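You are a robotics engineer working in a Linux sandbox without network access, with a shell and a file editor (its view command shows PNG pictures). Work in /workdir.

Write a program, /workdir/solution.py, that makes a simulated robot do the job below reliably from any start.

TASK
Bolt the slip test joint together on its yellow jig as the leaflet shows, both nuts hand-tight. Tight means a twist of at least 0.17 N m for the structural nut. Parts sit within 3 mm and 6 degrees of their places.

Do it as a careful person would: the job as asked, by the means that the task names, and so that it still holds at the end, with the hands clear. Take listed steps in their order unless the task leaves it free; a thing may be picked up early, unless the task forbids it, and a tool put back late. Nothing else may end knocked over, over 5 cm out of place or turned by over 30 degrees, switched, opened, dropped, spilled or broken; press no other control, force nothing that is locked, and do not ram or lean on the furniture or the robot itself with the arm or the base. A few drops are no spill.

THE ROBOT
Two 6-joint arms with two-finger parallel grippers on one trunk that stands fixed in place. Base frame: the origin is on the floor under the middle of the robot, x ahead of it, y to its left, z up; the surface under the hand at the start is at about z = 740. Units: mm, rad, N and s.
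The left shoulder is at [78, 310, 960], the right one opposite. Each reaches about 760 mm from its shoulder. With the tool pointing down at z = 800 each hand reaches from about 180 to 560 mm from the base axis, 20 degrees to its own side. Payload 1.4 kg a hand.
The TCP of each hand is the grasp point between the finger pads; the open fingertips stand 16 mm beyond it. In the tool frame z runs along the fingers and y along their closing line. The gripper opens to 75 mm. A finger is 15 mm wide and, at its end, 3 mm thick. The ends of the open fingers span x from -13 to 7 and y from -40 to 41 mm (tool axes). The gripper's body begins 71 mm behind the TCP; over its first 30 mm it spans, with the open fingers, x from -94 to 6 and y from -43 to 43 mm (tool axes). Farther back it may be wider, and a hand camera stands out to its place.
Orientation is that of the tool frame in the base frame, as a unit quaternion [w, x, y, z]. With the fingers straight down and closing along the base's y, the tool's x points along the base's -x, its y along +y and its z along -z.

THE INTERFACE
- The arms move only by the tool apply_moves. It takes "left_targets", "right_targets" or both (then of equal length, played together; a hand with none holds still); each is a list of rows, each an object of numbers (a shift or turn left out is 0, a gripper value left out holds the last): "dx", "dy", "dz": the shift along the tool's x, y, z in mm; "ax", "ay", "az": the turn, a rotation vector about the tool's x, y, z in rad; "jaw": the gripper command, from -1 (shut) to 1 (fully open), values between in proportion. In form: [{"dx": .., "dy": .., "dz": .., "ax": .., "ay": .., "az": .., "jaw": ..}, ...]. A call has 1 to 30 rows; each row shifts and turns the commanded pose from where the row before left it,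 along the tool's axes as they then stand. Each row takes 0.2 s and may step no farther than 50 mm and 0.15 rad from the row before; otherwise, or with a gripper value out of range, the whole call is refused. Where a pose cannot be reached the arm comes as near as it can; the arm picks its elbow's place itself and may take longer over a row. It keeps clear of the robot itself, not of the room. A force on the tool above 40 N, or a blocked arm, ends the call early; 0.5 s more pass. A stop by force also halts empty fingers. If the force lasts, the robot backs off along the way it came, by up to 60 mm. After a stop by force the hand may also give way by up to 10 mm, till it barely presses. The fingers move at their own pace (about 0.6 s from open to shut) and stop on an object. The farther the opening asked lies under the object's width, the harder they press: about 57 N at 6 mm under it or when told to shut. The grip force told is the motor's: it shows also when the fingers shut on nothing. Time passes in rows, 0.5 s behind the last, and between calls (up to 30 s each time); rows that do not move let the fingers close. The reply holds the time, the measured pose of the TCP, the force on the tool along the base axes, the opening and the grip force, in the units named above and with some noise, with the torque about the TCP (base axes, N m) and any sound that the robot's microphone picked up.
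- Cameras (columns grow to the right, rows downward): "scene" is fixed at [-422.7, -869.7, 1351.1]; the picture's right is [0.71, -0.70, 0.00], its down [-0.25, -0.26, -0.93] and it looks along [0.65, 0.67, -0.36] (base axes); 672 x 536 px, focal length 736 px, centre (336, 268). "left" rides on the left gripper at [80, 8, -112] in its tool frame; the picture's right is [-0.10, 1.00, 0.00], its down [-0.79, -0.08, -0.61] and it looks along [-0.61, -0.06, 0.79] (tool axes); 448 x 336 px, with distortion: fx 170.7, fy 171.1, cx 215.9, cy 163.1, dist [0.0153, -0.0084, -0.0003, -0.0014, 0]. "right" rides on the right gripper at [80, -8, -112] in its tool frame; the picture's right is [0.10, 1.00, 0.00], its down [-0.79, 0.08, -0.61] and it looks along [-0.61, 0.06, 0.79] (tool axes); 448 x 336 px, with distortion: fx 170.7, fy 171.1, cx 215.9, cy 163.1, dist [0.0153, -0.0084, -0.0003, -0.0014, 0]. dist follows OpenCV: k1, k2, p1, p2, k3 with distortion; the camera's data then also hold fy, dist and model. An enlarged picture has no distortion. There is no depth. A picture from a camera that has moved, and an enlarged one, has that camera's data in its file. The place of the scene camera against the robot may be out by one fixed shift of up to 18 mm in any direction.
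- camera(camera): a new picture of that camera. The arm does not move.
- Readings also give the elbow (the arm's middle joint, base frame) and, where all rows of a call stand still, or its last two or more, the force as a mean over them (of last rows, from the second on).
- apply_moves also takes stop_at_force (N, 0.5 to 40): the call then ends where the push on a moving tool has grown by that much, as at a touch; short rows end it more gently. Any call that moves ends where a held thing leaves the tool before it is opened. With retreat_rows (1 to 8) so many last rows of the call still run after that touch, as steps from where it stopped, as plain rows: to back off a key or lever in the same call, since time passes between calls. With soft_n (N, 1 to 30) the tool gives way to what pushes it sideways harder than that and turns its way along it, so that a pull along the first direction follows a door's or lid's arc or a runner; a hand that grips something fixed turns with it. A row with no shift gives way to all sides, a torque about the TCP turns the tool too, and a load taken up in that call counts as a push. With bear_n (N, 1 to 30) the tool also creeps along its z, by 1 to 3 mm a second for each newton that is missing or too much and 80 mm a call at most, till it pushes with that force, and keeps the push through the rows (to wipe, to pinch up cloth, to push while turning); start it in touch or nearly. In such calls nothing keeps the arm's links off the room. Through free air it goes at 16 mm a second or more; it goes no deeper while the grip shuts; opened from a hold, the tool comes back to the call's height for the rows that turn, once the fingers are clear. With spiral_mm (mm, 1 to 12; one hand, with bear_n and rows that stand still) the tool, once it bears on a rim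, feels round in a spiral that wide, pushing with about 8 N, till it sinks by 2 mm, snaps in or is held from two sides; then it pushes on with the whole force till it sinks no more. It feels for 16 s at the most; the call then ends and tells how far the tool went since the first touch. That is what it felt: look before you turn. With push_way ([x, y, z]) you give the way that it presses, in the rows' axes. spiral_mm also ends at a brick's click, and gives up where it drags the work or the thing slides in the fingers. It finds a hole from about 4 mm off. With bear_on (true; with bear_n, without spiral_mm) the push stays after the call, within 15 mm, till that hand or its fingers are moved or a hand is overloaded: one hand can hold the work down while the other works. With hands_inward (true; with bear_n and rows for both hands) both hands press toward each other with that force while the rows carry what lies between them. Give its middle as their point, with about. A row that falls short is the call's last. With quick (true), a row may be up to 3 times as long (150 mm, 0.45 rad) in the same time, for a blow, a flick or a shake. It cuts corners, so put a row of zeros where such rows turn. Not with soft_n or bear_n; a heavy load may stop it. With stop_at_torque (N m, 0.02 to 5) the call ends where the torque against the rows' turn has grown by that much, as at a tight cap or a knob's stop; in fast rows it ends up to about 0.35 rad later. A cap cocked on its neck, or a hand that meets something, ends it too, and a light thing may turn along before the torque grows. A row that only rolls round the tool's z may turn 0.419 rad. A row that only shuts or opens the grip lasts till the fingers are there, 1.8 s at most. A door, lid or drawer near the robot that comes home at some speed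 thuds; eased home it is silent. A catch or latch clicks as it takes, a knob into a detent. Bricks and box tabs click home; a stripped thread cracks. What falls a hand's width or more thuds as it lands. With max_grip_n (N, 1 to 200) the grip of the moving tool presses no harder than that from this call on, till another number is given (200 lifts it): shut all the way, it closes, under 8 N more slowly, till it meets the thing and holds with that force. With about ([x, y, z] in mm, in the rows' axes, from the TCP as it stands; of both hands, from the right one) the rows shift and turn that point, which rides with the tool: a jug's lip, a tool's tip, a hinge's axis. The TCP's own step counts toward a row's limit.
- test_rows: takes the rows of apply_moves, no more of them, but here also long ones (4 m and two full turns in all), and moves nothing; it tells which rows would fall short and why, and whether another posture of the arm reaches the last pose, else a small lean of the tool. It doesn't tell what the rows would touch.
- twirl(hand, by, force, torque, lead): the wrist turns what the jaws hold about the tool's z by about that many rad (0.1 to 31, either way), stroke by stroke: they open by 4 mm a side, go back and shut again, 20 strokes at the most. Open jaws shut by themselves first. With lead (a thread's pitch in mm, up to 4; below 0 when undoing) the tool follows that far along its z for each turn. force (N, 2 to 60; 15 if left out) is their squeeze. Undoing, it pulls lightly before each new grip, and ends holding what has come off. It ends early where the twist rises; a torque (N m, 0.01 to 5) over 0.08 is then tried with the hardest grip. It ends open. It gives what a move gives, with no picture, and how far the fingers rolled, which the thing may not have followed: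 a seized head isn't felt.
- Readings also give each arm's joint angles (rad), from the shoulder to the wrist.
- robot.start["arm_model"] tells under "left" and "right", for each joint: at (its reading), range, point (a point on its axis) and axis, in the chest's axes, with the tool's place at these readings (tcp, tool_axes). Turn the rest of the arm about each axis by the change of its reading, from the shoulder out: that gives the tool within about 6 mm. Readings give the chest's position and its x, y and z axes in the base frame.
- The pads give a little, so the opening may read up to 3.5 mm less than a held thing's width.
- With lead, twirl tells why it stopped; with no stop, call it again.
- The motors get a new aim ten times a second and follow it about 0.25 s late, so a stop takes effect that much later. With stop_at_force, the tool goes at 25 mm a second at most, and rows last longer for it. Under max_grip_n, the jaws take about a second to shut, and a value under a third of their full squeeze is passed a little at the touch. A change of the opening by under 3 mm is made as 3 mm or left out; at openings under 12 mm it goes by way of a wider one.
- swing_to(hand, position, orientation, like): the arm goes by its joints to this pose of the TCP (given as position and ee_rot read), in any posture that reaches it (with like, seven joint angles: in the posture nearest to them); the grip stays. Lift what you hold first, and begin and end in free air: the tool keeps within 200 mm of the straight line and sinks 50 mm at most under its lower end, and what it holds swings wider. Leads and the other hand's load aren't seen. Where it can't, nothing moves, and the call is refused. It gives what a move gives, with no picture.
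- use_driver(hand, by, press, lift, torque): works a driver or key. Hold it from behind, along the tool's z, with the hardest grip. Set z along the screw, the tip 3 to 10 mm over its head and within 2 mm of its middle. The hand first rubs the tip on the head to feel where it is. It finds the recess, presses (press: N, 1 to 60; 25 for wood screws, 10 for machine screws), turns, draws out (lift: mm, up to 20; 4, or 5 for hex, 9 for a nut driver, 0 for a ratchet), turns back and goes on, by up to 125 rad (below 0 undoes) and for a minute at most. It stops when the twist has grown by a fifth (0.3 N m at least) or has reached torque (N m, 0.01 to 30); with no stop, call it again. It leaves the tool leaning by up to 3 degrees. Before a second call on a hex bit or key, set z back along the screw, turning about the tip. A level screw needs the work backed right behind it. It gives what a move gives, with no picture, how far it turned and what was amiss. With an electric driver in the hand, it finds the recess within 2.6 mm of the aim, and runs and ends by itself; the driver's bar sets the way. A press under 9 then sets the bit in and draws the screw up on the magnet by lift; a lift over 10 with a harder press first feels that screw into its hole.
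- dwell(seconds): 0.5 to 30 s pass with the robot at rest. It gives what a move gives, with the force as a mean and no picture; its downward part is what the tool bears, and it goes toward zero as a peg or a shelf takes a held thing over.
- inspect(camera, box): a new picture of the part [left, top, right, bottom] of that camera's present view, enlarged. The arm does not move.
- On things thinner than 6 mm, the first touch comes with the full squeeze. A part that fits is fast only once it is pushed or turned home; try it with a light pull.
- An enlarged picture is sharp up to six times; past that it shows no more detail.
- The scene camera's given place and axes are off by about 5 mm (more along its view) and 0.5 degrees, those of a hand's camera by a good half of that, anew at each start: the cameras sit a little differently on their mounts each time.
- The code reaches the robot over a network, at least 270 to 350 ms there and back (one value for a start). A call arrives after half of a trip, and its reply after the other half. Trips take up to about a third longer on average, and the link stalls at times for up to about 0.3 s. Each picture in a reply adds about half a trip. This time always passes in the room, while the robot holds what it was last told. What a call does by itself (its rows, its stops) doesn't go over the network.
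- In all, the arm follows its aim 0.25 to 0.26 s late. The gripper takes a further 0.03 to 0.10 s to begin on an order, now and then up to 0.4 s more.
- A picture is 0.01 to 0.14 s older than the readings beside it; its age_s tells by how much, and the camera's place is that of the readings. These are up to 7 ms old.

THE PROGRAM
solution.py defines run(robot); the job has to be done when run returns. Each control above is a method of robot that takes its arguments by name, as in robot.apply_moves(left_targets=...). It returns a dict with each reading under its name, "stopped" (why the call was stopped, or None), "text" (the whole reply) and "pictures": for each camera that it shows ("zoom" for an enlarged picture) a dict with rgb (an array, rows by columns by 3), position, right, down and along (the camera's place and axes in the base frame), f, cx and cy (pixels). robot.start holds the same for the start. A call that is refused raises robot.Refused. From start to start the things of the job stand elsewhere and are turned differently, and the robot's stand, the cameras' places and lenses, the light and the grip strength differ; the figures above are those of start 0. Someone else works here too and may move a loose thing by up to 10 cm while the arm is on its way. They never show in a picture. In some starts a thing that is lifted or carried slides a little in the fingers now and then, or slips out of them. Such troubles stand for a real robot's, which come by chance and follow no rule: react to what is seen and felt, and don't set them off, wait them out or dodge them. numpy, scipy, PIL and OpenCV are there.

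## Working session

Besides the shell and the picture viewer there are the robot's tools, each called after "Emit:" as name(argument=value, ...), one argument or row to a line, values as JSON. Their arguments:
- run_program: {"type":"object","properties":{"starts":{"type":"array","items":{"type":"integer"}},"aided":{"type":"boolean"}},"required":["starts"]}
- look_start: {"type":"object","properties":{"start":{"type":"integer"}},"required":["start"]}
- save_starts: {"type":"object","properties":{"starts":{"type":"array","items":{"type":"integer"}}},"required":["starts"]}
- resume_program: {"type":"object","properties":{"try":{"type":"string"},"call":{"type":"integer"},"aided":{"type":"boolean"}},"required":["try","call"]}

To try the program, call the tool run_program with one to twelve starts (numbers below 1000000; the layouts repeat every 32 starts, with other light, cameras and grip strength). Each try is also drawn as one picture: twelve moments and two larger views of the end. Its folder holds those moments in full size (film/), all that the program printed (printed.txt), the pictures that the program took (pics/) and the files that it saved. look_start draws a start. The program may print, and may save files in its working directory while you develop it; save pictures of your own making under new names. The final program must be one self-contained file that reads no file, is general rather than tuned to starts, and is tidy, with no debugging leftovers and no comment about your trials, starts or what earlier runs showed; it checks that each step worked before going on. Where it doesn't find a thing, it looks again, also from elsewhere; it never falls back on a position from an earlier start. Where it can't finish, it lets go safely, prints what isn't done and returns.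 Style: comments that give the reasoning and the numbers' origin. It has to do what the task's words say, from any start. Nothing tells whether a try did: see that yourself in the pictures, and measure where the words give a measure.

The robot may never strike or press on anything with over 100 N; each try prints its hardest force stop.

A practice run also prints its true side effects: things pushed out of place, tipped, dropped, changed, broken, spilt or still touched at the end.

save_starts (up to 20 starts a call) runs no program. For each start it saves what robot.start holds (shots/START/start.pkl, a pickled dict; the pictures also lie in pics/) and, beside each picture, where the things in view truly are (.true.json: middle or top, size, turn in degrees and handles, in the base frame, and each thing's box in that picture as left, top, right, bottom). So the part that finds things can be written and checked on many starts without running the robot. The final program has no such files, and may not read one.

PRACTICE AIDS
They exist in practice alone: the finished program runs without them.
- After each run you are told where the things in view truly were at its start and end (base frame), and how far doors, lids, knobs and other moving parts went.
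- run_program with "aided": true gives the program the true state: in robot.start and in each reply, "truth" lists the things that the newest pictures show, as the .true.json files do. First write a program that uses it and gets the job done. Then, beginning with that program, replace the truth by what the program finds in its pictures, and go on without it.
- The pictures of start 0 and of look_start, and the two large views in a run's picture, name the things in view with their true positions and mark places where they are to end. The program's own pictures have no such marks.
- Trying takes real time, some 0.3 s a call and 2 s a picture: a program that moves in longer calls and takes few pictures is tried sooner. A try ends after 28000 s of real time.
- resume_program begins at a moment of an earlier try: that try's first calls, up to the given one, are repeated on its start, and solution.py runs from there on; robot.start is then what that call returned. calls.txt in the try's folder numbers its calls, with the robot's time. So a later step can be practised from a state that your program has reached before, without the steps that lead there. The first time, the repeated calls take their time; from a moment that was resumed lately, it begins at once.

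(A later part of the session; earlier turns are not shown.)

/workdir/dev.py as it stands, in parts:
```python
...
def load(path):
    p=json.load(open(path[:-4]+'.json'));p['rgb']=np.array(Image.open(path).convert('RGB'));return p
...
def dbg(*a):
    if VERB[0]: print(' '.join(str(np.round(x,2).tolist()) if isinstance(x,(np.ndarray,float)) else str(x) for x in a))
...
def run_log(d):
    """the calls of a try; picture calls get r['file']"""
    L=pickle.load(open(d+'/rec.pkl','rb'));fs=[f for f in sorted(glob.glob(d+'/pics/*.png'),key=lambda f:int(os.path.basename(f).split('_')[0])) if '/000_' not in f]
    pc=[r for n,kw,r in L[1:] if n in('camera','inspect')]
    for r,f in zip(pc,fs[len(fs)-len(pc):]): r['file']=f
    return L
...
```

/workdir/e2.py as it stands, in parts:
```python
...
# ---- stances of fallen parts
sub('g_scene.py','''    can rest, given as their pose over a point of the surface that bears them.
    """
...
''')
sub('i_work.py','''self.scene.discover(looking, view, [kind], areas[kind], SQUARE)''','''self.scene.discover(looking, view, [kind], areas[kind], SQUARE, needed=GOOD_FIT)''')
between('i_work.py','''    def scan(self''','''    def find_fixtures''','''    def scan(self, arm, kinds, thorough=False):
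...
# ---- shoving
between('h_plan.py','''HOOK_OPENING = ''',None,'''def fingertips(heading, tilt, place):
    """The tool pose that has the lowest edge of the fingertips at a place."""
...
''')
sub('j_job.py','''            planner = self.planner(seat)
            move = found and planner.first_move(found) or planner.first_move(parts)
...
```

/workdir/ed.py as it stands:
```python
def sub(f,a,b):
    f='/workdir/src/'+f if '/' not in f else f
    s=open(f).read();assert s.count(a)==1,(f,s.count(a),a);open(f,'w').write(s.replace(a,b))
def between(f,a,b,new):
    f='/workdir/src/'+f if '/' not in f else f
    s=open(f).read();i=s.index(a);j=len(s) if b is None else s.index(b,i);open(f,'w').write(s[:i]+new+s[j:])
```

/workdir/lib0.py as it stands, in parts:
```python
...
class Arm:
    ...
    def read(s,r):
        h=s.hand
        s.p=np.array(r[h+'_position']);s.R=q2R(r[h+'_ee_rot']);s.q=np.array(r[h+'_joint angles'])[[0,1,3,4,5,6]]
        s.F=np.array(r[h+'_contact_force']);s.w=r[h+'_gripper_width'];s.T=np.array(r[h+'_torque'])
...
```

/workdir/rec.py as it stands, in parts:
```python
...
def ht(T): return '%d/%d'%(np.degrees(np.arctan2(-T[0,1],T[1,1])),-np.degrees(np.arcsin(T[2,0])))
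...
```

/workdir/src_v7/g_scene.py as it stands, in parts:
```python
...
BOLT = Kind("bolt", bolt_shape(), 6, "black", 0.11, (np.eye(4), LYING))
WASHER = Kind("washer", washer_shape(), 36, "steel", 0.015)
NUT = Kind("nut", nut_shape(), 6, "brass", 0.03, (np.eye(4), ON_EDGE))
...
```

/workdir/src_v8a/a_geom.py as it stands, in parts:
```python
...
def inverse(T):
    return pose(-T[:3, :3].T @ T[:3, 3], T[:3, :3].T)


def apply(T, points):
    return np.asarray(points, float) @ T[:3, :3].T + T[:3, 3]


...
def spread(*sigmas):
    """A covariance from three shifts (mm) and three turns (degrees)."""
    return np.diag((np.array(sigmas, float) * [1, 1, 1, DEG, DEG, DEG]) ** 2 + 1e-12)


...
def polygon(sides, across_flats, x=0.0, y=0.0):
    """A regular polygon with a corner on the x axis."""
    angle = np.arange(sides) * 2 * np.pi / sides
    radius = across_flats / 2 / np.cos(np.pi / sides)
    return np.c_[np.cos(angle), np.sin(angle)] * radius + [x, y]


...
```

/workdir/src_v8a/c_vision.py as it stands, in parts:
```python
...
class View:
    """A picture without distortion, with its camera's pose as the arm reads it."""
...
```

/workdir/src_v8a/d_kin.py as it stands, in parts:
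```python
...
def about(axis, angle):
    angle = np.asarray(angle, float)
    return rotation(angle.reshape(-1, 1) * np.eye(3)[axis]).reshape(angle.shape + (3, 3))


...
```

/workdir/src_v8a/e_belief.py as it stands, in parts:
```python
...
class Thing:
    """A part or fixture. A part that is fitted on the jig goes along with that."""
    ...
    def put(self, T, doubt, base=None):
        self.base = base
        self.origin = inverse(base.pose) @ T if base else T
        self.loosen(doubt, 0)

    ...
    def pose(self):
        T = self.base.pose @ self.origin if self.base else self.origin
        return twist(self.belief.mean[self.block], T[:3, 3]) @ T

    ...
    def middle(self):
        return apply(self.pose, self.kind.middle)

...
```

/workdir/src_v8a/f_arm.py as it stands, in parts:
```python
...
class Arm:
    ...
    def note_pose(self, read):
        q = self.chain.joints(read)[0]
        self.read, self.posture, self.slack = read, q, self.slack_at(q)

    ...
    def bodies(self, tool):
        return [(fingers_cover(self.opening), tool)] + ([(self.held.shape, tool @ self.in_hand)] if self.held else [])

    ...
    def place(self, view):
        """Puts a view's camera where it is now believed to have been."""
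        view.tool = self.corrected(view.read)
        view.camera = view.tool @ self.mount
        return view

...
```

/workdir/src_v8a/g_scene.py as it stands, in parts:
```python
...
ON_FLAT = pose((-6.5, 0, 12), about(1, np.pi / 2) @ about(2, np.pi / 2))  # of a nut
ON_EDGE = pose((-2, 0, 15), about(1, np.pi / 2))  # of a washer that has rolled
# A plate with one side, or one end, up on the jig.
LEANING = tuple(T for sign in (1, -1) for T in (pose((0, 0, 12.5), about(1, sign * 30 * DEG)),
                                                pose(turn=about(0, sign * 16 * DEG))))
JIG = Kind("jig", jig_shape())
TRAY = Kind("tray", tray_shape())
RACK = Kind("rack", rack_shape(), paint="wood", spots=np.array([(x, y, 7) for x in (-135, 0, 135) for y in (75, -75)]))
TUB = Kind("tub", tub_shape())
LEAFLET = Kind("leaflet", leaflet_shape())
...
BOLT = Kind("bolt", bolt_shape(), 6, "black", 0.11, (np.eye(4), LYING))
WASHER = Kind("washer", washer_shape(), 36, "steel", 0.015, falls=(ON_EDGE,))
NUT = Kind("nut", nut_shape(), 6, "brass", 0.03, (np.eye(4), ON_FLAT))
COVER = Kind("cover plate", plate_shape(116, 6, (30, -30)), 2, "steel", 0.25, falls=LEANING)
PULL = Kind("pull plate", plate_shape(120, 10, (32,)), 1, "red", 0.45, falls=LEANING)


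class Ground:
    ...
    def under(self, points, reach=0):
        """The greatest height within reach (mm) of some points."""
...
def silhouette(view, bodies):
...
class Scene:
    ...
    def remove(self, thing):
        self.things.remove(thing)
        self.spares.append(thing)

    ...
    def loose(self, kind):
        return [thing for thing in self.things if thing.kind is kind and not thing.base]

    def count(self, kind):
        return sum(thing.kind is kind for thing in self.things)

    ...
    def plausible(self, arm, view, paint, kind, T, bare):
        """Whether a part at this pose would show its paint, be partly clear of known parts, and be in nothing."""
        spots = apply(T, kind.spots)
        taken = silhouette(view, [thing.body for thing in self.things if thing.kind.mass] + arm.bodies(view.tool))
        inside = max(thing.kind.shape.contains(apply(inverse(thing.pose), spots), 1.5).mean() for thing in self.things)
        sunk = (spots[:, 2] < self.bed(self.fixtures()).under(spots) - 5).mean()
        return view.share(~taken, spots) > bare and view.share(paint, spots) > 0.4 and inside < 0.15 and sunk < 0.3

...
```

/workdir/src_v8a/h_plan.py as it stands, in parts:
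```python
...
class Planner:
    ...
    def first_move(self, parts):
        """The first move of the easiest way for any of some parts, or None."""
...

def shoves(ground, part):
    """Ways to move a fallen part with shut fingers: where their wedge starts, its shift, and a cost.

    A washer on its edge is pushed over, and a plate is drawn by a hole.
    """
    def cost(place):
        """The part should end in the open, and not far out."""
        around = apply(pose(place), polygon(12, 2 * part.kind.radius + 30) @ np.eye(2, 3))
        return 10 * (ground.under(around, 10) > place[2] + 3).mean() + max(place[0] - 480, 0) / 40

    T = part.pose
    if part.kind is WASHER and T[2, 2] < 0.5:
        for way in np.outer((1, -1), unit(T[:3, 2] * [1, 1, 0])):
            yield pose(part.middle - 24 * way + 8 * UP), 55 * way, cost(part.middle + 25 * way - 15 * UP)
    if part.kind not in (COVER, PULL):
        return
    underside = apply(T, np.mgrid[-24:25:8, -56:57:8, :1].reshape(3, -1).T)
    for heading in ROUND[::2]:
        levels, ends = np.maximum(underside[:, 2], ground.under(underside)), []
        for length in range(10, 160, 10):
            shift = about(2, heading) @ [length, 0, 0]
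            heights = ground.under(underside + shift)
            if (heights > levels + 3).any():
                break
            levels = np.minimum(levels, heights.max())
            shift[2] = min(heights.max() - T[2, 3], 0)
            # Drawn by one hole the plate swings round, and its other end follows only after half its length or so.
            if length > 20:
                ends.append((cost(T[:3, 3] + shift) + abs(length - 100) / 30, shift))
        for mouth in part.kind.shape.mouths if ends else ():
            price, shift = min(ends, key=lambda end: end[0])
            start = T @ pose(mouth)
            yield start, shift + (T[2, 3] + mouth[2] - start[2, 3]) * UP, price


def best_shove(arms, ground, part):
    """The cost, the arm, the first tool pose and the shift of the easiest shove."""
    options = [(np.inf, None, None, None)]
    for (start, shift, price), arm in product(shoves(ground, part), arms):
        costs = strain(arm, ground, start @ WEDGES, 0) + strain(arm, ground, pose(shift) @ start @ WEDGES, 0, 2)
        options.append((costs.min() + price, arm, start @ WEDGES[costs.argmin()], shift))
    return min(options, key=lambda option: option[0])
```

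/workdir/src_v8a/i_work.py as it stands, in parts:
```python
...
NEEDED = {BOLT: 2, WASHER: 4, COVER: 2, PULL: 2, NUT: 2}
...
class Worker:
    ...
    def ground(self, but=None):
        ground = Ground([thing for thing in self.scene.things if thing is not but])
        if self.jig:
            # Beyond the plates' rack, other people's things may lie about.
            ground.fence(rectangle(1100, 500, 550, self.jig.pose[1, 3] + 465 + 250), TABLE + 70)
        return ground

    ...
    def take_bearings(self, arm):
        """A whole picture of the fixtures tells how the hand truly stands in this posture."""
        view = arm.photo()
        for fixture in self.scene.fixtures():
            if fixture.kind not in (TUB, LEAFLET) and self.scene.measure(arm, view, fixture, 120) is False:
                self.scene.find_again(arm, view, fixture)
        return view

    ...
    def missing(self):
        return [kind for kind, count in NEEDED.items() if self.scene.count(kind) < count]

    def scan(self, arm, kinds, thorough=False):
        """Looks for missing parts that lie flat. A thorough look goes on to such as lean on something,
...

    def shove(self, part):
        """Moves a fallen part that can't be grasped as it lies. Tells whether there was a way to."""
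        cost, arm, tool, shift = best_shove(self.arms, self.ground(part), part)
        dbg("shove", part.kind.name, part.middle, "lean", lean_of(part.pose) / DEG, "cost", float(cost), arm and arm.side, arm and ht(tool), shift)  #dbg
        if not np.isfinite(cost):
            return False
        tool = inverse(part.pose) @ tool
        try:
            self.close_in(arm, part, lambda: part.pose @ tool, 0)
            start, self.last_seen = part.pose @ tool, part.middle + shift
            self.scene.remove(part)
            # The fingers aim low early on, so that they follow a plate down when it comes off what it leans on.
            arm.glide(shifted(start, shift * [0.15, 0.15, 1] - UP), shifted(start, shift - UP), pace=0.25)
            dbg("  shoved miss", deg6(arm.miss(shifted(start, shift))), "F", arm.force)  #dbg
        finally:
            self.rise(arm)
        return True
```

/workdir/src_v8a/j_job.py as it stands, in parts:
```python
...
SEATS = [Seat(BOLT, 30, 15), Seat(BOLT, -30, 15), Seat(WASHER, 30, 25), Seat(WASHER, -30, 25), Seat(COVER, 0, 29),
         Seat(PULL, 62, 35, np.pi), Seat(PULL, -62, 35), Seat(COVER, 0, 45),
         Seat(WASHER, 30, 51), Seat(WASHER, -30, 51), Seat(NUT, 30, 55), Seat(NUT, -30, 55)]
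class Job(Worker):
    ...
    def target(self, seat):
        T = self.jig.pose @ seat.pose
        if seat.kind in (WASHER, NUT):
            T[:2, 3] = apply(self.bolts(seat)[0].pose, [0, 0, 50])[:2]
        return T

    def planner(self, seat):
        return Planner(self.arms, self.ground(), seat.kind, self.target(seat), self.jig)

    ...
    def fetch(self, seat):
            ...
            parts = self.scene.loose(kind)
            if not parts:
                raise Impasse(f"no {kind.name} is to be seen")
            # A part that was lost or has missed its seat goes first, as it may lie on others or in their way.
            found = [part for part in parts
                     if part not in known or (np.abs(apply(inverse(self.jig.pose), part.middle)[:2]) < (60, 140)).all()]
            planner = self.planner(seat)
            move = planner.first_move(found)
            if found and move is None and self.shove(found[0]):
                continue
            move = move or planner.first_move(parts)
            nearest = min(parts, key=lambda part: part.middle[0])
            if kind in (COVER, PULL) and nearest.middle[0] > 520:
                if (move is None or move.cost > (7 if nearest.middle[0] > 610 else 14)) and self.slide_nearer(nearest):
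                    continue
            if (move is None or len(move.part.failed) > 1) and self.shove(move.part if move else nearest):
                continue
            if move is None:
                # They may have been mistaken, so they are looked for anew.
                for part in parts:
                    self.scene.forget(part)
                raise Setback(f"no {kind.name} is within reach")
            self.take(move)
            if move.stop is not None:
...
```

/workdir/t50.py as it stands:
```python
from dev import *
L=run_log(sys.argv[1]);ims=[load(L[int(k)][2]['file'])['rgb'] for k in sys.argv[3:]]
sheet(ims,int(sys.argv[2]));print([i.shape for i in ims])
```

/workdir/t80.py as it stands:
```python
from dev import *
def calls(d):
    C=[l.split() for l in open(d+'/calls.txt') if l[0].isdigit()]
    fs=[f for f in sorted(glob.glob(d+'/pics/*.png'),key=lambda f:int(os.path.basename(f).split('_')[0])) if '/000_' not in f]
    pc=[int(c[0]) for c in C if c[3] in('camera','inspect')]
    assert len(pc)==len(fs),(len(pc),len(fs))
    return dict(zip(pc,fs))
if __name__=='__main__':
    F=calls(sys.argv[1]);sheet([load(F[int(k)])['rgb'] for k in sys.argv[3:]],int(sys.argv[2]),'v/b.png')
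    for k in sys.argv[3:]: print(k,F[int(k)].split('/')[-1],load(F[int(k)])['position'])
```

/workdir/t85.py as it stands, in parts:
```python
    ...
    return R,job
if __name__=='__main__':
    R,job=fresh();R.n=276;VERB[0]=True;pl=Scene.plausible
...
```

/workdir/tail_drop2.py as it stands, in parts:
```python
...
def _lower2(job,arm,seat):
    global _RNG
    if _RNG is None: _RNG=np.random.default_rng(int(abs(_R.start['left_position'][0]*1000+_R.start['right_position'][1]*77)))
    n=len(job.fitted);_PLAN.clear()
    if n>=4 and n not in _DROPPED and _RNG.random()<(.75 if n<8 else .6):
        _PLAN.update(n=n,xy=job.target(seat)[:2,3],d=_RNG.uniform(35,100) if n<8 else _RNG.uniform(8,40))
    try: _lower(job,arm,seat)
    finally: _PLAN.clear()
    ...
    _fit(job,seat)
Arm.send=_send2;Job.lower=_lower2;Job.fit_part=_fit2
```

```bash
cd /workdir && sed -n '868,935p' runs/024_start333/dbg.txt | cut -c1-150 | grep -v "measure \(jig\|tray\|rack\)" | head -50
```

```text
399  864.7 DROPPED washer [543.86, 15.22, 853.41]
399  864.7 SETBACK dropped
402  869.7  travel right [270.0, -450.0, 1000.0] [0, 0, 0, 0, 100, 100]
403  875.6  travel left [417.91, 14.03, 950.0] [0, 0, 100, 100, 100, 100]
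408  880.8    cand washer -0.0 1 [601.21, -27.99, 754.98] 89.79 fallen
408  880.8    cand washer -0.05 0 [597.29, 68.42, 737.82] 94.63 fallen
408  880.8    cand washer 0.78 64 [520.46, -137.9, 776.58] 120.29 fallen
408  880.8    cand washer 0.75 61 [536.4, -148.26, 761.27] 121.19 fallen
408  880.8    cand washer -0.04 0 [593.89, 69.59, 741.92] 102.65 fallen
408  880.8    cand washer -0.06 0 [567.66, 67.97, 756.82] 102.44 fallen
408  880.8    cand washer -0.03 0 [594.19, 67.65, 744.85] 83.39 fallen
408  880.8  travel left [423.33, 0.88, 950.0] [0, 0, 0, 0, 0, 100]
413  890.9    cand washer -0.0 6 [603.95, -44.31, 754.82] 94.05 fallen
413  890.9    cand washer 0.74 67 [520.83, -138.72, 776.75] 118.96 fallen
413  890.9    cand washer 0.72 47 [537.85, -149.1, 760.18] 119.3 fallen
413  890.9    cand washer -0.0 2 [586.16, -45.25, 771.23] 90.49 fallen
413  890.9    cand washer -0.0 3 [583.68, -27.37, 769.06] 90.94 fallen
413  890.9    cand washer -0.03 0 [591.54, 69.4, 749.48] 98.06 fallen
413  890.9  travel left [423.33, 170.88, 950.0] [0, 0, 0, 0, 0, 0]
416  902.6    cand washer 0.29 77 [569.89, 144.3, 742.03] 0.01 
417  902.6    cand washer 0.16 51 [590.21, 122.9, 758.44] 0.01 
417  902.6    cand washer 0.32 76 [570.23, 144.37, 741.96] 0.01 
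418  902.6    cand washer 0.32 85 [571.64, 144.56, 744.07] 17.57 fallen
418  902.6    cand washer -0.02 0 [584.76, -50.57, 764.29] 88.49 fallen
418  902.6    cand washer 0.52 46 [632.9, 162.5, 762.64] 92.75 fallen
418  902.6    cand washer 0.39 39 [557.64, -22.69, 806.18] 91.02 fallen
418  902.6    cand washer 0.49 41 [593.46, 162.61, 763.45] 93.96 fallen
418  902.6    cand washer 0.72 50 [618.27, 162.64, 763.26] 94.43 fallen
418  902.6    cand washer -2.51 43 [583.66, 132.46, 752.19] 87.06 fallen
418  902.6    cand washer 0.34 83 [572.26, 144.56, 743.48] 18.19 fallen
418  902.6    cand washer 0.52 48 [633.26, 160.9, 763.48] 88.51 fallen
418  902.6    cand washer 0.74 52 [603.28, 162.59, 763.32] 93.89 fallen
418  902.6    cand washer 0.48 38 [618.31, 162.6, 763.33] 94.34 fallen
418  902.6    cand washer 0.4 41 [549.41, -15.84, 807.86] 91.04 fallen
418  902.6    cand washer -0.07 0 [567.16, -51.81, 770.06] 89.97 fallen
418  902.6    cand washer 0.32 49 [543.93, 456.29, 754.14] 95.27 fallen
418  902.6    cand washer 0.34 49 [542.96, 455.12, 755.08] 84.58 fallen
418  902.6    cand washer 0.64 97 [391.94, 213.0, 757.26] 106.77 fallen
419  902.6   closer washer 0.4 [549.41, -15.84, 807.86] fallen
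419  902.6    cand washer 0.36 108 [538.95, -26.74, 806.96] 89.31 fallen
419  902.6    cand washer 0.32 83 [547.54, -34.39, 801.57] 89.12 fallen
```

```bash
cd /workdir && python - <<'E'
from dev import *
ims=[]
for s,calls in ((333,(406,411,416)),):
    L=run_log(f'runs/024_start{s}')
    for k in range(400,420):
        if 'file' in L[k][2]: print(k,L[k][0],L[k][1])
E
python t50.py runs/024_start333 2 405 406 411 418
```

```text
405 camera {'camera': 'left'}
406 inspect {'camera': 'left', 'box': [116.0, 1.0, 316.0, 151.0]}
407 inspect {'camera': 'left', 'box': [18.0, 1.0, 218.0, 151.0]}
408 inspect {'camera': 'left', 'box': [214.0, 1.0, 414.0, 151.0]}
410 camera {'camera': 'left'}
411 inspect {'camera': 'left', 'box': [116.0, 1.0, 316.0, 151.0]}
412 inspect {'camera': 'left', 'box': [18.0, 1.0, 218.0, 151.0]}
413 inspect {'camera': 'left', 'box': [214.0, 1.0, 414.0, 151.0]}
415 camera {'camera': 'left'}
416 inspect {'camera': 'left', 'box': [116.0, 1.0, 316.0, 151.0]}
417 inspect {'camera': 'left', 'box': [18.0, 1.0, 218.0, 151.0]}
418 inspect {'camera': 'left', 'box': [214.0, 1.0, 414.0, 151.0]}
419 inspect {'camera': 'left', 'box': [83.43564730569202, 113.47727279636095, 158.10231397235867, 169.47727279636095]}
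[(336, 448, 3), (333, 448, 3), (333, 448, 3), (333, 448, 3)]
```

View /workdir/v/a.png

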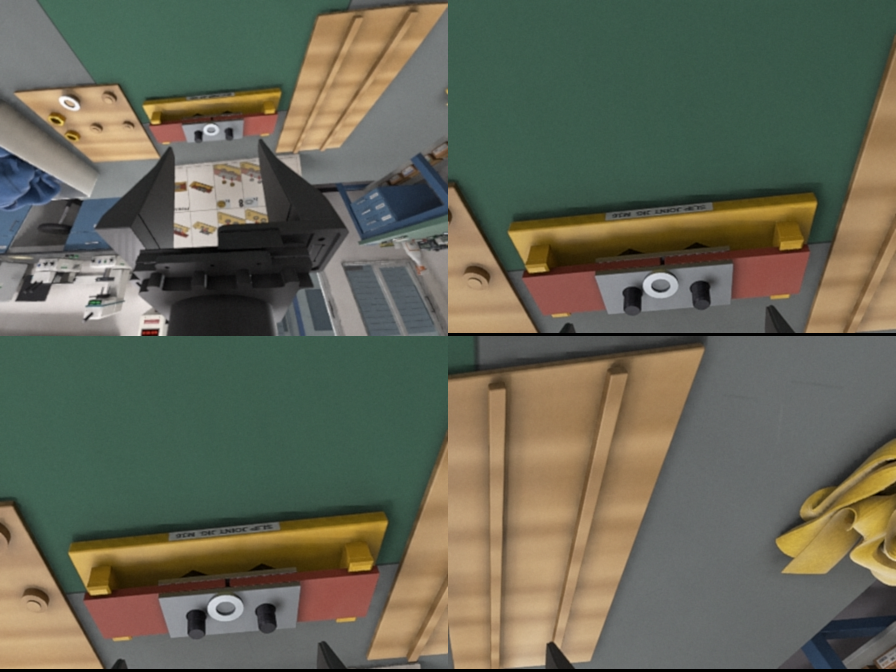

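```bash
cd /workdir && cat replay.py ed.py build.py && cat t86.py | head -40
```

```text
"""Replays the pictures of a try that has no rec.pkl; moves are skipped."""
from t80 import *
import dev
G=dev.__dict__
G['tru']=lambda *a:'';G['checkpoint']=G['restore']=lambda job:None
G['ht']=ht=lambda T:'%d/%d'%(np.degrees(np.arctan2(-T[0,1],T[1,1])),-np.degrees(np.arcsin(T[2,0])))
class Replay:
    def __init__(s,d,st):
        s.start=pickle.load(open('shots/%d/start.pkl'%st,'rb'));s.F=calls(d);s.n=0
        for k in ('left','right'): s.start['pictures'][k]=load(f'{d}/pics/000_{k}.png')
    def pic(s):
        s.n=min(k for k in s.F if k>s.n);dbg('#',s.n);return load(s.F[s.n])
    def camera(s,camera): p=s.pic();assert 'dist' in p,s.n;return {'pictures':{camera:p}}
    def inspect(s,camera,box): p=s.pic();assert 'dist' not in p,s.n;return {'pictures':{'zoom':p}}
def make(d,st):
    R=Replay(d,st);job=Job(R)
    def travel(arm,goal,opening=None):
        p=load(R.F[min(k for k in R.F if k>R.n)]);arm.note_pose(View(p).camera@inverse(arm.stated_mount));arm.opening=75.;job.out=arm
    job.travel=travel
    return R,job
def fitted_up_to(job,n):
    for seat in SEATS[:n]:
        part=min(job.scene.loose(seat.kind),key=lambda t:-t.middle[0] if seat.kind is WASHER else t.middle[0])
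        part.put(job.target(seat),spread(.35,.35,.2,.2,.2,1.5),job.jig);job.fitted[seat]=part
def sub(f,a,b):
    f='/workdir/src/'+f if '/' not in f else f
    s=open(f).read();assert s.count(a)==1,(f,s.count(a),a);open(f,'w').write(s.replace(a,b))
def between(f,a,b,new):
    f='/workdir/src/'+f if '/' not in f else f
    s=open(f).read();i=s.index(a);j=len(s) if b is None else s.index(b,i);open(f,'w').write(s[:i]+new+s[j:])
"""build.py [tail.py ...]: solution.py = src/*.py (+ debugging tails). Lines ending in #dbg are kept only with tails."""
import glob,sys
text=''.join(open(f).read() for f in sorted(glob.glob('/workdir/src/[a-z]_*.py')))
if len(sys.argv)==1: text=''.join(l for l in text.splitlines(True) if not l.rstrip().endswith('#dbg'))
for f in sys.argv[1:]: text+='\n\n'+open(f).read()
compile(text,'solution.py','exec')
open('/workdir/solution.py','w').write(text);print(text.count('\n'),'lines')
from t85 import *
R,job=fresh();R.n=276;VERB[0]=True;t0=time.time()
G['dbg']=lambda *a:(a[0] in('  new','  closer') or a[0]=='   cand' and a[2]>.5) and print(' '.join(str(np.round(x,2).tolist()) if isinstance(x,(np.ndarray,float)) else str(x) for x in a))
job.scan(job.overlook(490,0,job.left)[0],NEEDED,True);print('t',time.time()-t0)
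S=job.scene
p=S.loose(COVER)[0];print(p.middle,lean_of(p.pose)/DEG);t0=time.time()
for s in shoves(job.ground(p),p): print(s[0][:3,3],s[1],round(s[2],1))
c,arm,tool,shift=best_shove(job.arms,job.ground(p),p);print(c,arm.side,ht(tool),tool[:3,3],shift,time.time()-t0)
```

```bash
cd /workdir && python - <<'E'
from ed import *
sub('g_scene.py','''ON_EDGE = pose((-2, 0, 15), about(1, np.pi / 2))  # of a washer that has rolled
''','')
sub('g_scene.py',', 0.015, falls=(ON_EDGE,))',', 0.015)')
sub('g_scene.py','''        taken = silhouette(view, [thing.body for thing in self.things if thing.kind.mass] + arm.bodies(view.tool))
''','''        # A small part may lie wholly on a plate.
        rivals = [thing.body for thing in self.things if thing.kind.mass and thing.kind.radius < 2 * kind.radius]
        taken = silhouette(view, rivals + arm.bodies(view.tool))
''')
between('h_plan.py','def shoves(ground, part):','    underside = ','''def drags(ground, plate):
    """Ways to draw a fallen plate by a hole with shut fingers: where their wedge starts, its shift, and a cost."""
    def cost(place):
        """The plate should end in the open, and not far out."""
        around = apply(pose(place), polygon(12, 2 * plate.kind.radius + 30) @ np.eye(2, 3))
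        return 10 * (ground.under(around, 10) > place[2] + 3).mean() + max(place[0] - 480, 0) / 40

    T = plate.pose
''')
sub('h_plan.py','for mouth in part.kind.shape.mouths if ends else ():','for mouth in plate.kind.shape.mouths if ends else ():')
sub('h_plan.py','''def best_shove(arms, ground, part):
    """The cost, the arm, the first tool pose and the shift of the easiest shove."""''','''def best_drag(arms, ground, plate):
    """The cost, the arm, the first tool pose and the shift of the easiest drag."""''')
sub('h_plan.py','product(shoves(ground, part), arms)','product(drags(ground, plate), arms)')
sub('i_work.py','''    def shove(self, part):
        """Moves a fallen part that can't be grasped as it lies. Tells whether there was a way to."""
        cost, arm, tool, shift = best_shove(self.arms, self.ground(part), part)
''','''    def drag_clear(self, part):
        """Moves a fallen plate that can't be grasped as it lies. Tells whether there was a way to."""
        if part.kind not in (COVER, PULL):
            return False
        cost, arm, tool, shift = best_drag(self.arms, self.ground(part), part)
''')
sub('j_job.py','move is None and self.shove(found[0])','move is None and self.drag_clear(found[0])')
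sub('j_job.py','and self.shove(move.part if move else nearest)','and self.drag_clear(move.part if move else nearest)')
E
sed -n '/^class Arm/,/def send/p' src/f_arm.py | head -120; cat src/e_belief.py
```

```text
class Arm:
    def __init__(self, robot, side, belief):
        self.robot, self.side, self.belief = robot, side, belief
        self.chain = Chain(robot.start, side)
        self.posture, self.slack = np.zeros(6), np.zeros(6)
        self.note(robot.start)
        self.aim = self.read
        self.lead = np.zeros(6)  # how far the aim must lead the reading, against sag and friction
        self.wide = View(robot.start["pictures"][side])
        self.stated_mount = self.mount = inverse(self.read) @ self.wide.camera
        self.mount_doubt = spread(3, 3, 4, 0.01, 0.01, 0.01)
        usual = self.chain.joints(pose([400, np.sign(self.chain.base[1]) * 200, 800], DOWN))[0]
        self.usual_shift = self.chain.jacobian(usual) * np.repeat([1, 0], 3)[:, None]
        sigmas = np.r_[OFFSETS, BENDING, MOUNTS, SHORTFALL, np.tile(RIPPLE, 2 * len(WAVES))]
        self.errors = belief.add(np.diag(sigmas ** 2))
        self.play, self.play_posture = belief.add(PLAY), self.posture
        # The kind of part in the fingers, its pose in the tool frame, and its width between them.
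        self.held = self.in_hand = self.width = None

    def note(self, reply):
        w, x, y, z = reply[self.side + "_ee_rot"]
        self.note_pose(pose(reply[self.side + "_position"], Rotation.from_quat([x, y, z, w]).as_matrix()))
        self.opening = float(reply[self.side + "_gripper_width"])
        self.force, self.torque = (np.array(reply[self.side + key], float) for key in ("_contact_force", "_torque"))

    def note_pose(self, read):
        q = self.chain.joints(read)[0]
        self.read, self.posture, self.slack = read, q, self.slack_at(q)

    # -- from readings to true poses ------------------------------------------------------------

    def slack_at(self, q):
        return np.clip(self.slack + q - self.posture, -BACKLASH, BACKLASH)

    def nearness(self, q):
        apart = np.linalg.norm(q - self.play_posture)
        return np.exp(-(apart / 0.4) ** 2) * np.interp(apart, (0.003, 0.02), (1, 0.85))

    def sensitivity(self, read):
        """How the true tool pose, as a twist about the TCP, depends on the filter's state."""
        q = self.chain.joints(read)[0]
        J, points = self.chain.jacobian(q), self.chain.forward(q)[1]
        torques = self.chain.weight_torques(q, self.held.mass if self.held else 0.0)
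        outward = np.r_[unit(points[3] - points[1]), 0, 0, 0]
        # The loss of reach is capped, so that each true pose has one reading.
        shortfall = np.exp(-max(q[2] - STRAIGHT_ELBOW, 0.38) / SHORTFALL_BENDS)
        waves = np.r_[np.cos(WAVES @ q), np.sin(WAVES @ q)] / np.sqrt(len(WAVES))
        H = np.zeros((6, len(self.belief.mean)))
        H[:, self.errors] = np.c_[J - self.usual_shift, J * torques, np.eye(6), np.eye(6, 3, -3) @ read[:3, :3],
                                  np.outer(outward, shortfall), np.kron(waves, np.eye(6))]
        H[:, self.play] = self.nearness(q) * np.eye(6)
        return H

    def corrected(self, read):
        q = self.chain.joints(read)[0]
        error = self.sensitivity(read) @ self.belief.mean - self.chain.jacobian(q) @ self.slack_at(q)
        return twist(error, read[:3, 3]) @ read

    def as_read(self, T):
        read = T
        for _ in range(3):
            read = read @ inverse(self.corrected(read)) @ T
        return read

    @property
    def pose(self):
        return self.corrected(self.read)

    def margin(self, T):
        """The joints' margin (rad) at true poses."""
        offsets = self.belief.mean[self.errors][:6]
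        return self.chain.joints(poses(T[..., :3, 3] + self.usual_shift[:3] @ offsets, T[..., :3, :3]), offsets)[1]

    @property
    def wanted(self):
        """The true pose that the arm is told to hold."""
        return self.corrected(twist(-self.lead, self.aim[:3, 3]) @ self.aim)

    # -- moving ---------------------------------------------------------------------------------

    def send(self, aims, opening=None, **options):

# ---------------------------------------------------------------------------
# One Kalman filter holds the errors of both arms and the places of all things.
# A picture tells where a thing is against a camera, and so corrects both.
# ---------------------------------------------------------------------------

class Belief:
    def __init__(self):
        self.mean, self.covariance = np.zeros(0), np.zeros((0, 0))

    def add(self, covariance):
        """Takes in new unknowns, and returns their place in the state."""
        start = len(self.mean)
        self.mean = np.r_[self.mean, np.zeros(len(covariance))]
        self.covariance = block_diag(self.covariance, covariance)
        return slice(start, len(self.mean))

    def fade(self, block, keep, fresh):
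        """Keeps a share of what is known of some unknowns, and adds a fresh doubt."""
        self.mean[block] *= keep
        self.covariance[block] *= keep
        self.covariance[:, block] *= keep
        self.covariance[block, block] += fresh

    def learn(self, H, prior, step, posterior):
        """Takes in that H @ state, of which prior was the covariance, has turned out step off."""
        gain = np.linalg.solve(prior, H @ self.covariance).T
        self.mean += gain @ step
        self.covariance -= gain @ (prior - posterior) @ gain.T


def lever(offset):
    """Restates a twist about a pivot that lies at an offset from its own."""
    return np.block([[np.eye(3), np.cross(np.eye(3), offset).T], [np.zeros((3, 3)), np.eye(3)]])


class Thing:
    """A part or fixture. A part that is fitted on the jig goes along with that."""

    def __init__(self, belief):
        self.belief = belief
        self.block = belief.add(np.eye(6))
        self.kind = self.origin = self.base = None
        self.failed = []  # tool poses in which the fingers didn't get hold of it

    def put(self, T, doubt, base=None):
        self.base = base
        self.origin = inverse(base.pose) @ T if base else T
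        self.loosen(doubt, 0)

    def loosen(self, doubt, keep=1):
        # No picture tells how a round thing is turned about its axis, so that is left as it was first taken.
        spin = np.r_[0, 0, 0, self.origin[:3, 2]] * (self.kind.alike > 6)
        shows = np.eye(6) - np.outer(spin, spin)
        self.belief.fade(self.block, keep, shows @ doubt @ shows)

    @property
    def pose(self):
        T = self.base.pose @ self.origin if self.base else self.origin
        return twist(self.belief.mean[self.block], T[:3, 3]) @ T

    @property
    def body(self):
        return self.kind.shape, self.pose

    @property
    def corners(self):
        return apply(self.pose, self.kind.corners)

    @property
    def middle(self):
        return apply(self.pose, self.kind.middle)

    def sensitivity(self):
        """How the pose, as a twist about its origin, depends on the filter's state."""
        H = np.zeros((6, len(self.belief.mean)))
        H[:, self.block] = np.eye(6)
        if self.base:
            H[:, self.base.block] = lever(self.pose[:3, 3] - self.base.pose[:3, 3])
        return H
```

```bash
cd /workdir && python - <<'E'
from ed import *
import re,glob
sub('g_scene.py','''        rivals = [thing.body for thing in self.things if thing.kind.mass and thing.kind.radius < 2 * kind.radius]
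''','''        rivals = [thing.body for thing in self.things if thing.kind.mass and (kind in PLATES or thing.kind not in PLATES)]
''')
for f in glob.glob('src/*.py'):
    s=open(f).read();n=s.count('in (COVER, PULL)');s=s.replace('in (COVER, PULL)','in PLATES');open(f,'w').write(s);print(f,n)
sub('g_scene.py','''"red", 0.45, falls=LEANING)
''','''"red", 0.45, falls=LEANING)
PLATES = (COVER, PULL)
''')
sub('g_scene.py','''        rivals = [thing.body for thing in self.things if thing.kind.mass and (kind in PLATES or thing.kind not in PLATES)]
        taken = silhouette(view, rivals + arm.bodies(view.tool))
''','''        rivals = [thing for thing in self.things if thing.kind.mass and (kind in PLATES or thing.kind not in PLATES)]
        taken = silhouette(view, [thing.body for thing in rivals] + arm.bodies(view.tool))
''')
E
cat > t90.py <<'E'
"""replays the search after a washer drop in run 024 from ck5"""
import dev,sys,re
from dev import *
G=dev.__dict__
G['tru']=lambda *a:'';G['checkpoint']=G['restore']=lambda job:None
G['ht']=ht=lambda T:'%d/%d'%(np.degrees(np.arctan2(-T[0,1],T[1,1])),-np.degrees(np.arcsin(T[2,0])))
K={k.name:k for k in (JIG,TRAY,RACK,TUB,LEAFLET,BOLT,WASHER,NUT,COVER,PULL)}
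class Rp:
    def __init__(s,d):
        s.L=run_log(d);s.ck=pickle.load(open(d+'/ck5.pkl','rb'));s.start=s.ck['start'];s.n=0
        for p in s.start['pictures'].values(): p['rgb']=np.full((336,448,3),99,np.uint8)
    def nxt(s,name): return next(k for k in range(s.n+1,len(s.L)) if s.L[k][0]==name)
    def camera(s,camera): s.n=s.nxt('camera');return {'pictures':{camera:load(s.L[s.n][2]['file'])}}
    def inspect(s,camera,box): s.n=s.nxt('inspect');return {'pictures':{'zoom':load(s.L[s.n][2]['file'])}}
def mk(d):
    R=Rp(d);job=Job(R);d=R.ck;S=job.scene;al=[Thing(S.belief) for _ in d['things']];S.belief.mean,S.belief.covariance=d['mean'],d['cov']
    for t,(k,b,o,base) in zip(al,d['things']): t.kind,t.block,t.origin,t.base=K[k],b,o,None if base is None else al[base]
    S.things,S.spares=al[:d['n']],al[d['n']:];job.fitted={SEATS[k]:al[v] for k,v in d['fitted'].items()};job.jig=al[d['jig']]
    for a,v in zip(job.arms,d['arms']): a.__dict__.update(v)
    job.checked=list(job.arms)
    return R,job
def look(R,job):
    k=R.nxt('camera');side=R.L[k][1]['camera'];arm=job.left if side=='left' else job.right
    arm.note_pose(View(load(R.L[k][2]['file'])).camera@inverse(arm.stated_mount));arm.opening=75.;job.out=arm
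    job.take_bearings(arm);return arm
if __name__=='__main__':
    s=sys.argv[1];d=f'runs/024_start{s}';R,job=mk(d);S=job.scene
    txt=open(d+'/dbg.txt').read();m=list(re.finditer(r'^ *(\d+) +[\d.]+ DROPPED washer',txt,re.M))[int(sys.argv[2]) if len(sys.argv)>2 else 0]
    n=int(re.findall(r'CHECKPOINT (\d+)',txt[:m.start()])[-1]);R.n=int(m.group(1))
    for seat in SEATS[5:n]:
        part=min(S.loose(seat.kind),key=lambda t:t.middle[0]);part.put(job.target(seat),spread(.35,.35,.2,.2,.2,1.5),job.jig);job.fitted[seat]=part
    S.remove(min(S.loose(WASHER),key=lambda t:t.middle[0]))
    G['dbg']=lambda *a:(a[0] in('  new','  closer') or a[0]=='   cand' and a[2]>.4) and print(s,R.n,' '.join(str(np.round(x,2).tolist()) if isinstance(x,(np.ndarray,float)) else str(x) for x in a))
    print(s,'fitted',n,'jig',job.jig.pose[:3,3])
    for _ in range(3):
        if WASHER in job.missing():
            arm=look(R,job);arm.close_up=lambda *a:(_ for _ in()).throw(StopIteration)
            try: job.scan(arm,NEEDED,True)
            except (StopIteration,RuntimeError): pass
    for w in S.loose(WASHER):
        if abs(w.middle[1]-job.jig.pose[1,3])<150:
            mv=job.planner(SEATS[n]).first_move([w]);print(s,'move',w.middle,mv and (round(float(mv.cost),1),mv.arm.side,ht(mv.tool),mv.stop is not None))
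E
nproc; for s in 1008 1009 330 333 347 341; do python t90.py $s > /tmp/o$s.txt 2>&1 & done; wait; cat /tmp/o{1008,1009,330,333,347,341}.txt | cut -c1-160
```

```text
src/f_arm.py 0
src/h_plan.py 0
src/e_belief.py 0
src/a_geom.py 0
src/g_scene.py 1
src/c_vision.py 0
src/b_parts.py 0
src/j_job.py 2
src/d_kin.py 0
src/i_work.py 2
2
1008 fitted 8 jig [549.48  -3.01 740.72]
1008 348    cand washer 0.9 88 [544.57, 3.95, 793.76] 0.02 
1008 348   new washer q 0.9 [544.46, 3.94, 793.82] 0.0 0.0 
1008 move [544.46   3.94 793.82] (3.5, 'left', '-69/29', False)
1009 fitted 8 jig [549.36  50.36 740.37]
1009 367    cand washer 0.84 233 [550.33, 55.41, 793.25] 0.03 
1009 367   new washer q 0.84 [549.94, 55.39, 793.54] 0.0 0.02 
1009 move [549.94  55.39 793.54] (3.5, 'left', '-59/30', False)
330 fitted 8 jig [550.    -3.59 740.9 ]
330 397    cand washer 0.83 233 [550.16, 3.92, 794.09] 0.04 
330 397   new washer q 0.83 [550.26, 3.97, 794.04] 0.0 0.02 
330 move [550.26   3.97 794.04] (3.6, 'left', '-59/30', False)
333 fitted 8 jig [551.13   1.02 740.49]
333 406    cand washer 0.84 90 [540.54, -2.67, 793.67] 0.01 
333 406   new washer q 0.84 [540.6, -2.7, 793.65] 0.0 0.01 
333 move [540.6   -2.7  793.65] (3.7, 'left', '-69/35', False)
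347 fitted 8 jig [550.08  45.21 740.77]
347 380    cand washer 0.92 88 [554.35, 47.44, 793.85] 0.0 
347 380   new washer q 0.92 [554.28, 47.38, 793.88] 0.0 0.01 
347 move [554.28  47.38 793.88] (3.4, 'left', '-59/30', False)
341 fitted 9 jig [550.36  51.68 740.34]
341 419    cand washer 0.95 88 [552.13, -24.02, 787.37] 0.01 
341 419   new washer q 0.95 [552.09, -24.05, 787.36] 0.0 0.0 
341 move [552.09 -24.05 787.36] (3.9, 'right', '80/34', False)
```

```bash
cd /workdir && sed -e 's/if n>=4 and n not in _DROPPED and _RNG.random()<(.75 if n<8 else .6):/if n not in _DROPPED and _RNG.random()<(.12 if 4<=n<8 else .3 if n<2 else .5):/' -e 's/d=_RNG.uniform(35,100) if n<8 else _RNG.uniform(8,40)/d=_RNG.uniform(35,100) if 4<=n<8 else _RNG.uniform(8,70)/' -e '/^def _fit2/,/_fit(job,seat)/d' -e 's/;Job.fit_part=_fit2/;Job.run_down=lambda job,seat:job.rise(job.out)/' tail_drop2.py > tail_drop3.py && tail -8 tail_drop3.py && python mock.py 3 16 2>&1 | tail -5 && python build.py rec.py tail_drop3.py
```

```text
        near=np.linalg.norm(P[:,:2]-_PLAN['xy'],axis=1)<_PLAN['d']
        if near.any(): k=int(near.argmax())
    if k is None: return _send(arm,aims,opening,**o)
    _DROPPED[_PLAN['n']]=1;_PLAN.clear()
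    if k>0: _send(arm,aims[:k])
    _send(arm,aims[k:k+1],min(arm.opening+25,75));_send(arm,[arm.aim]*2);_send(arm,[arm.aim],0)
    dbg('DROPPED',arm.held.name,P[k]);raise Halted('dropped')
Arm.send=_send2;Job.lower=_lower2;Job.run_down=lambda job,seat:job.rise(job.out)
3 done 12 time 975 calls 414 pics 207 min margin 0.083 real 65
16 done 12 time 1021 calls 440 pics 212 min margin 0.084 real 56
2542 lines
```

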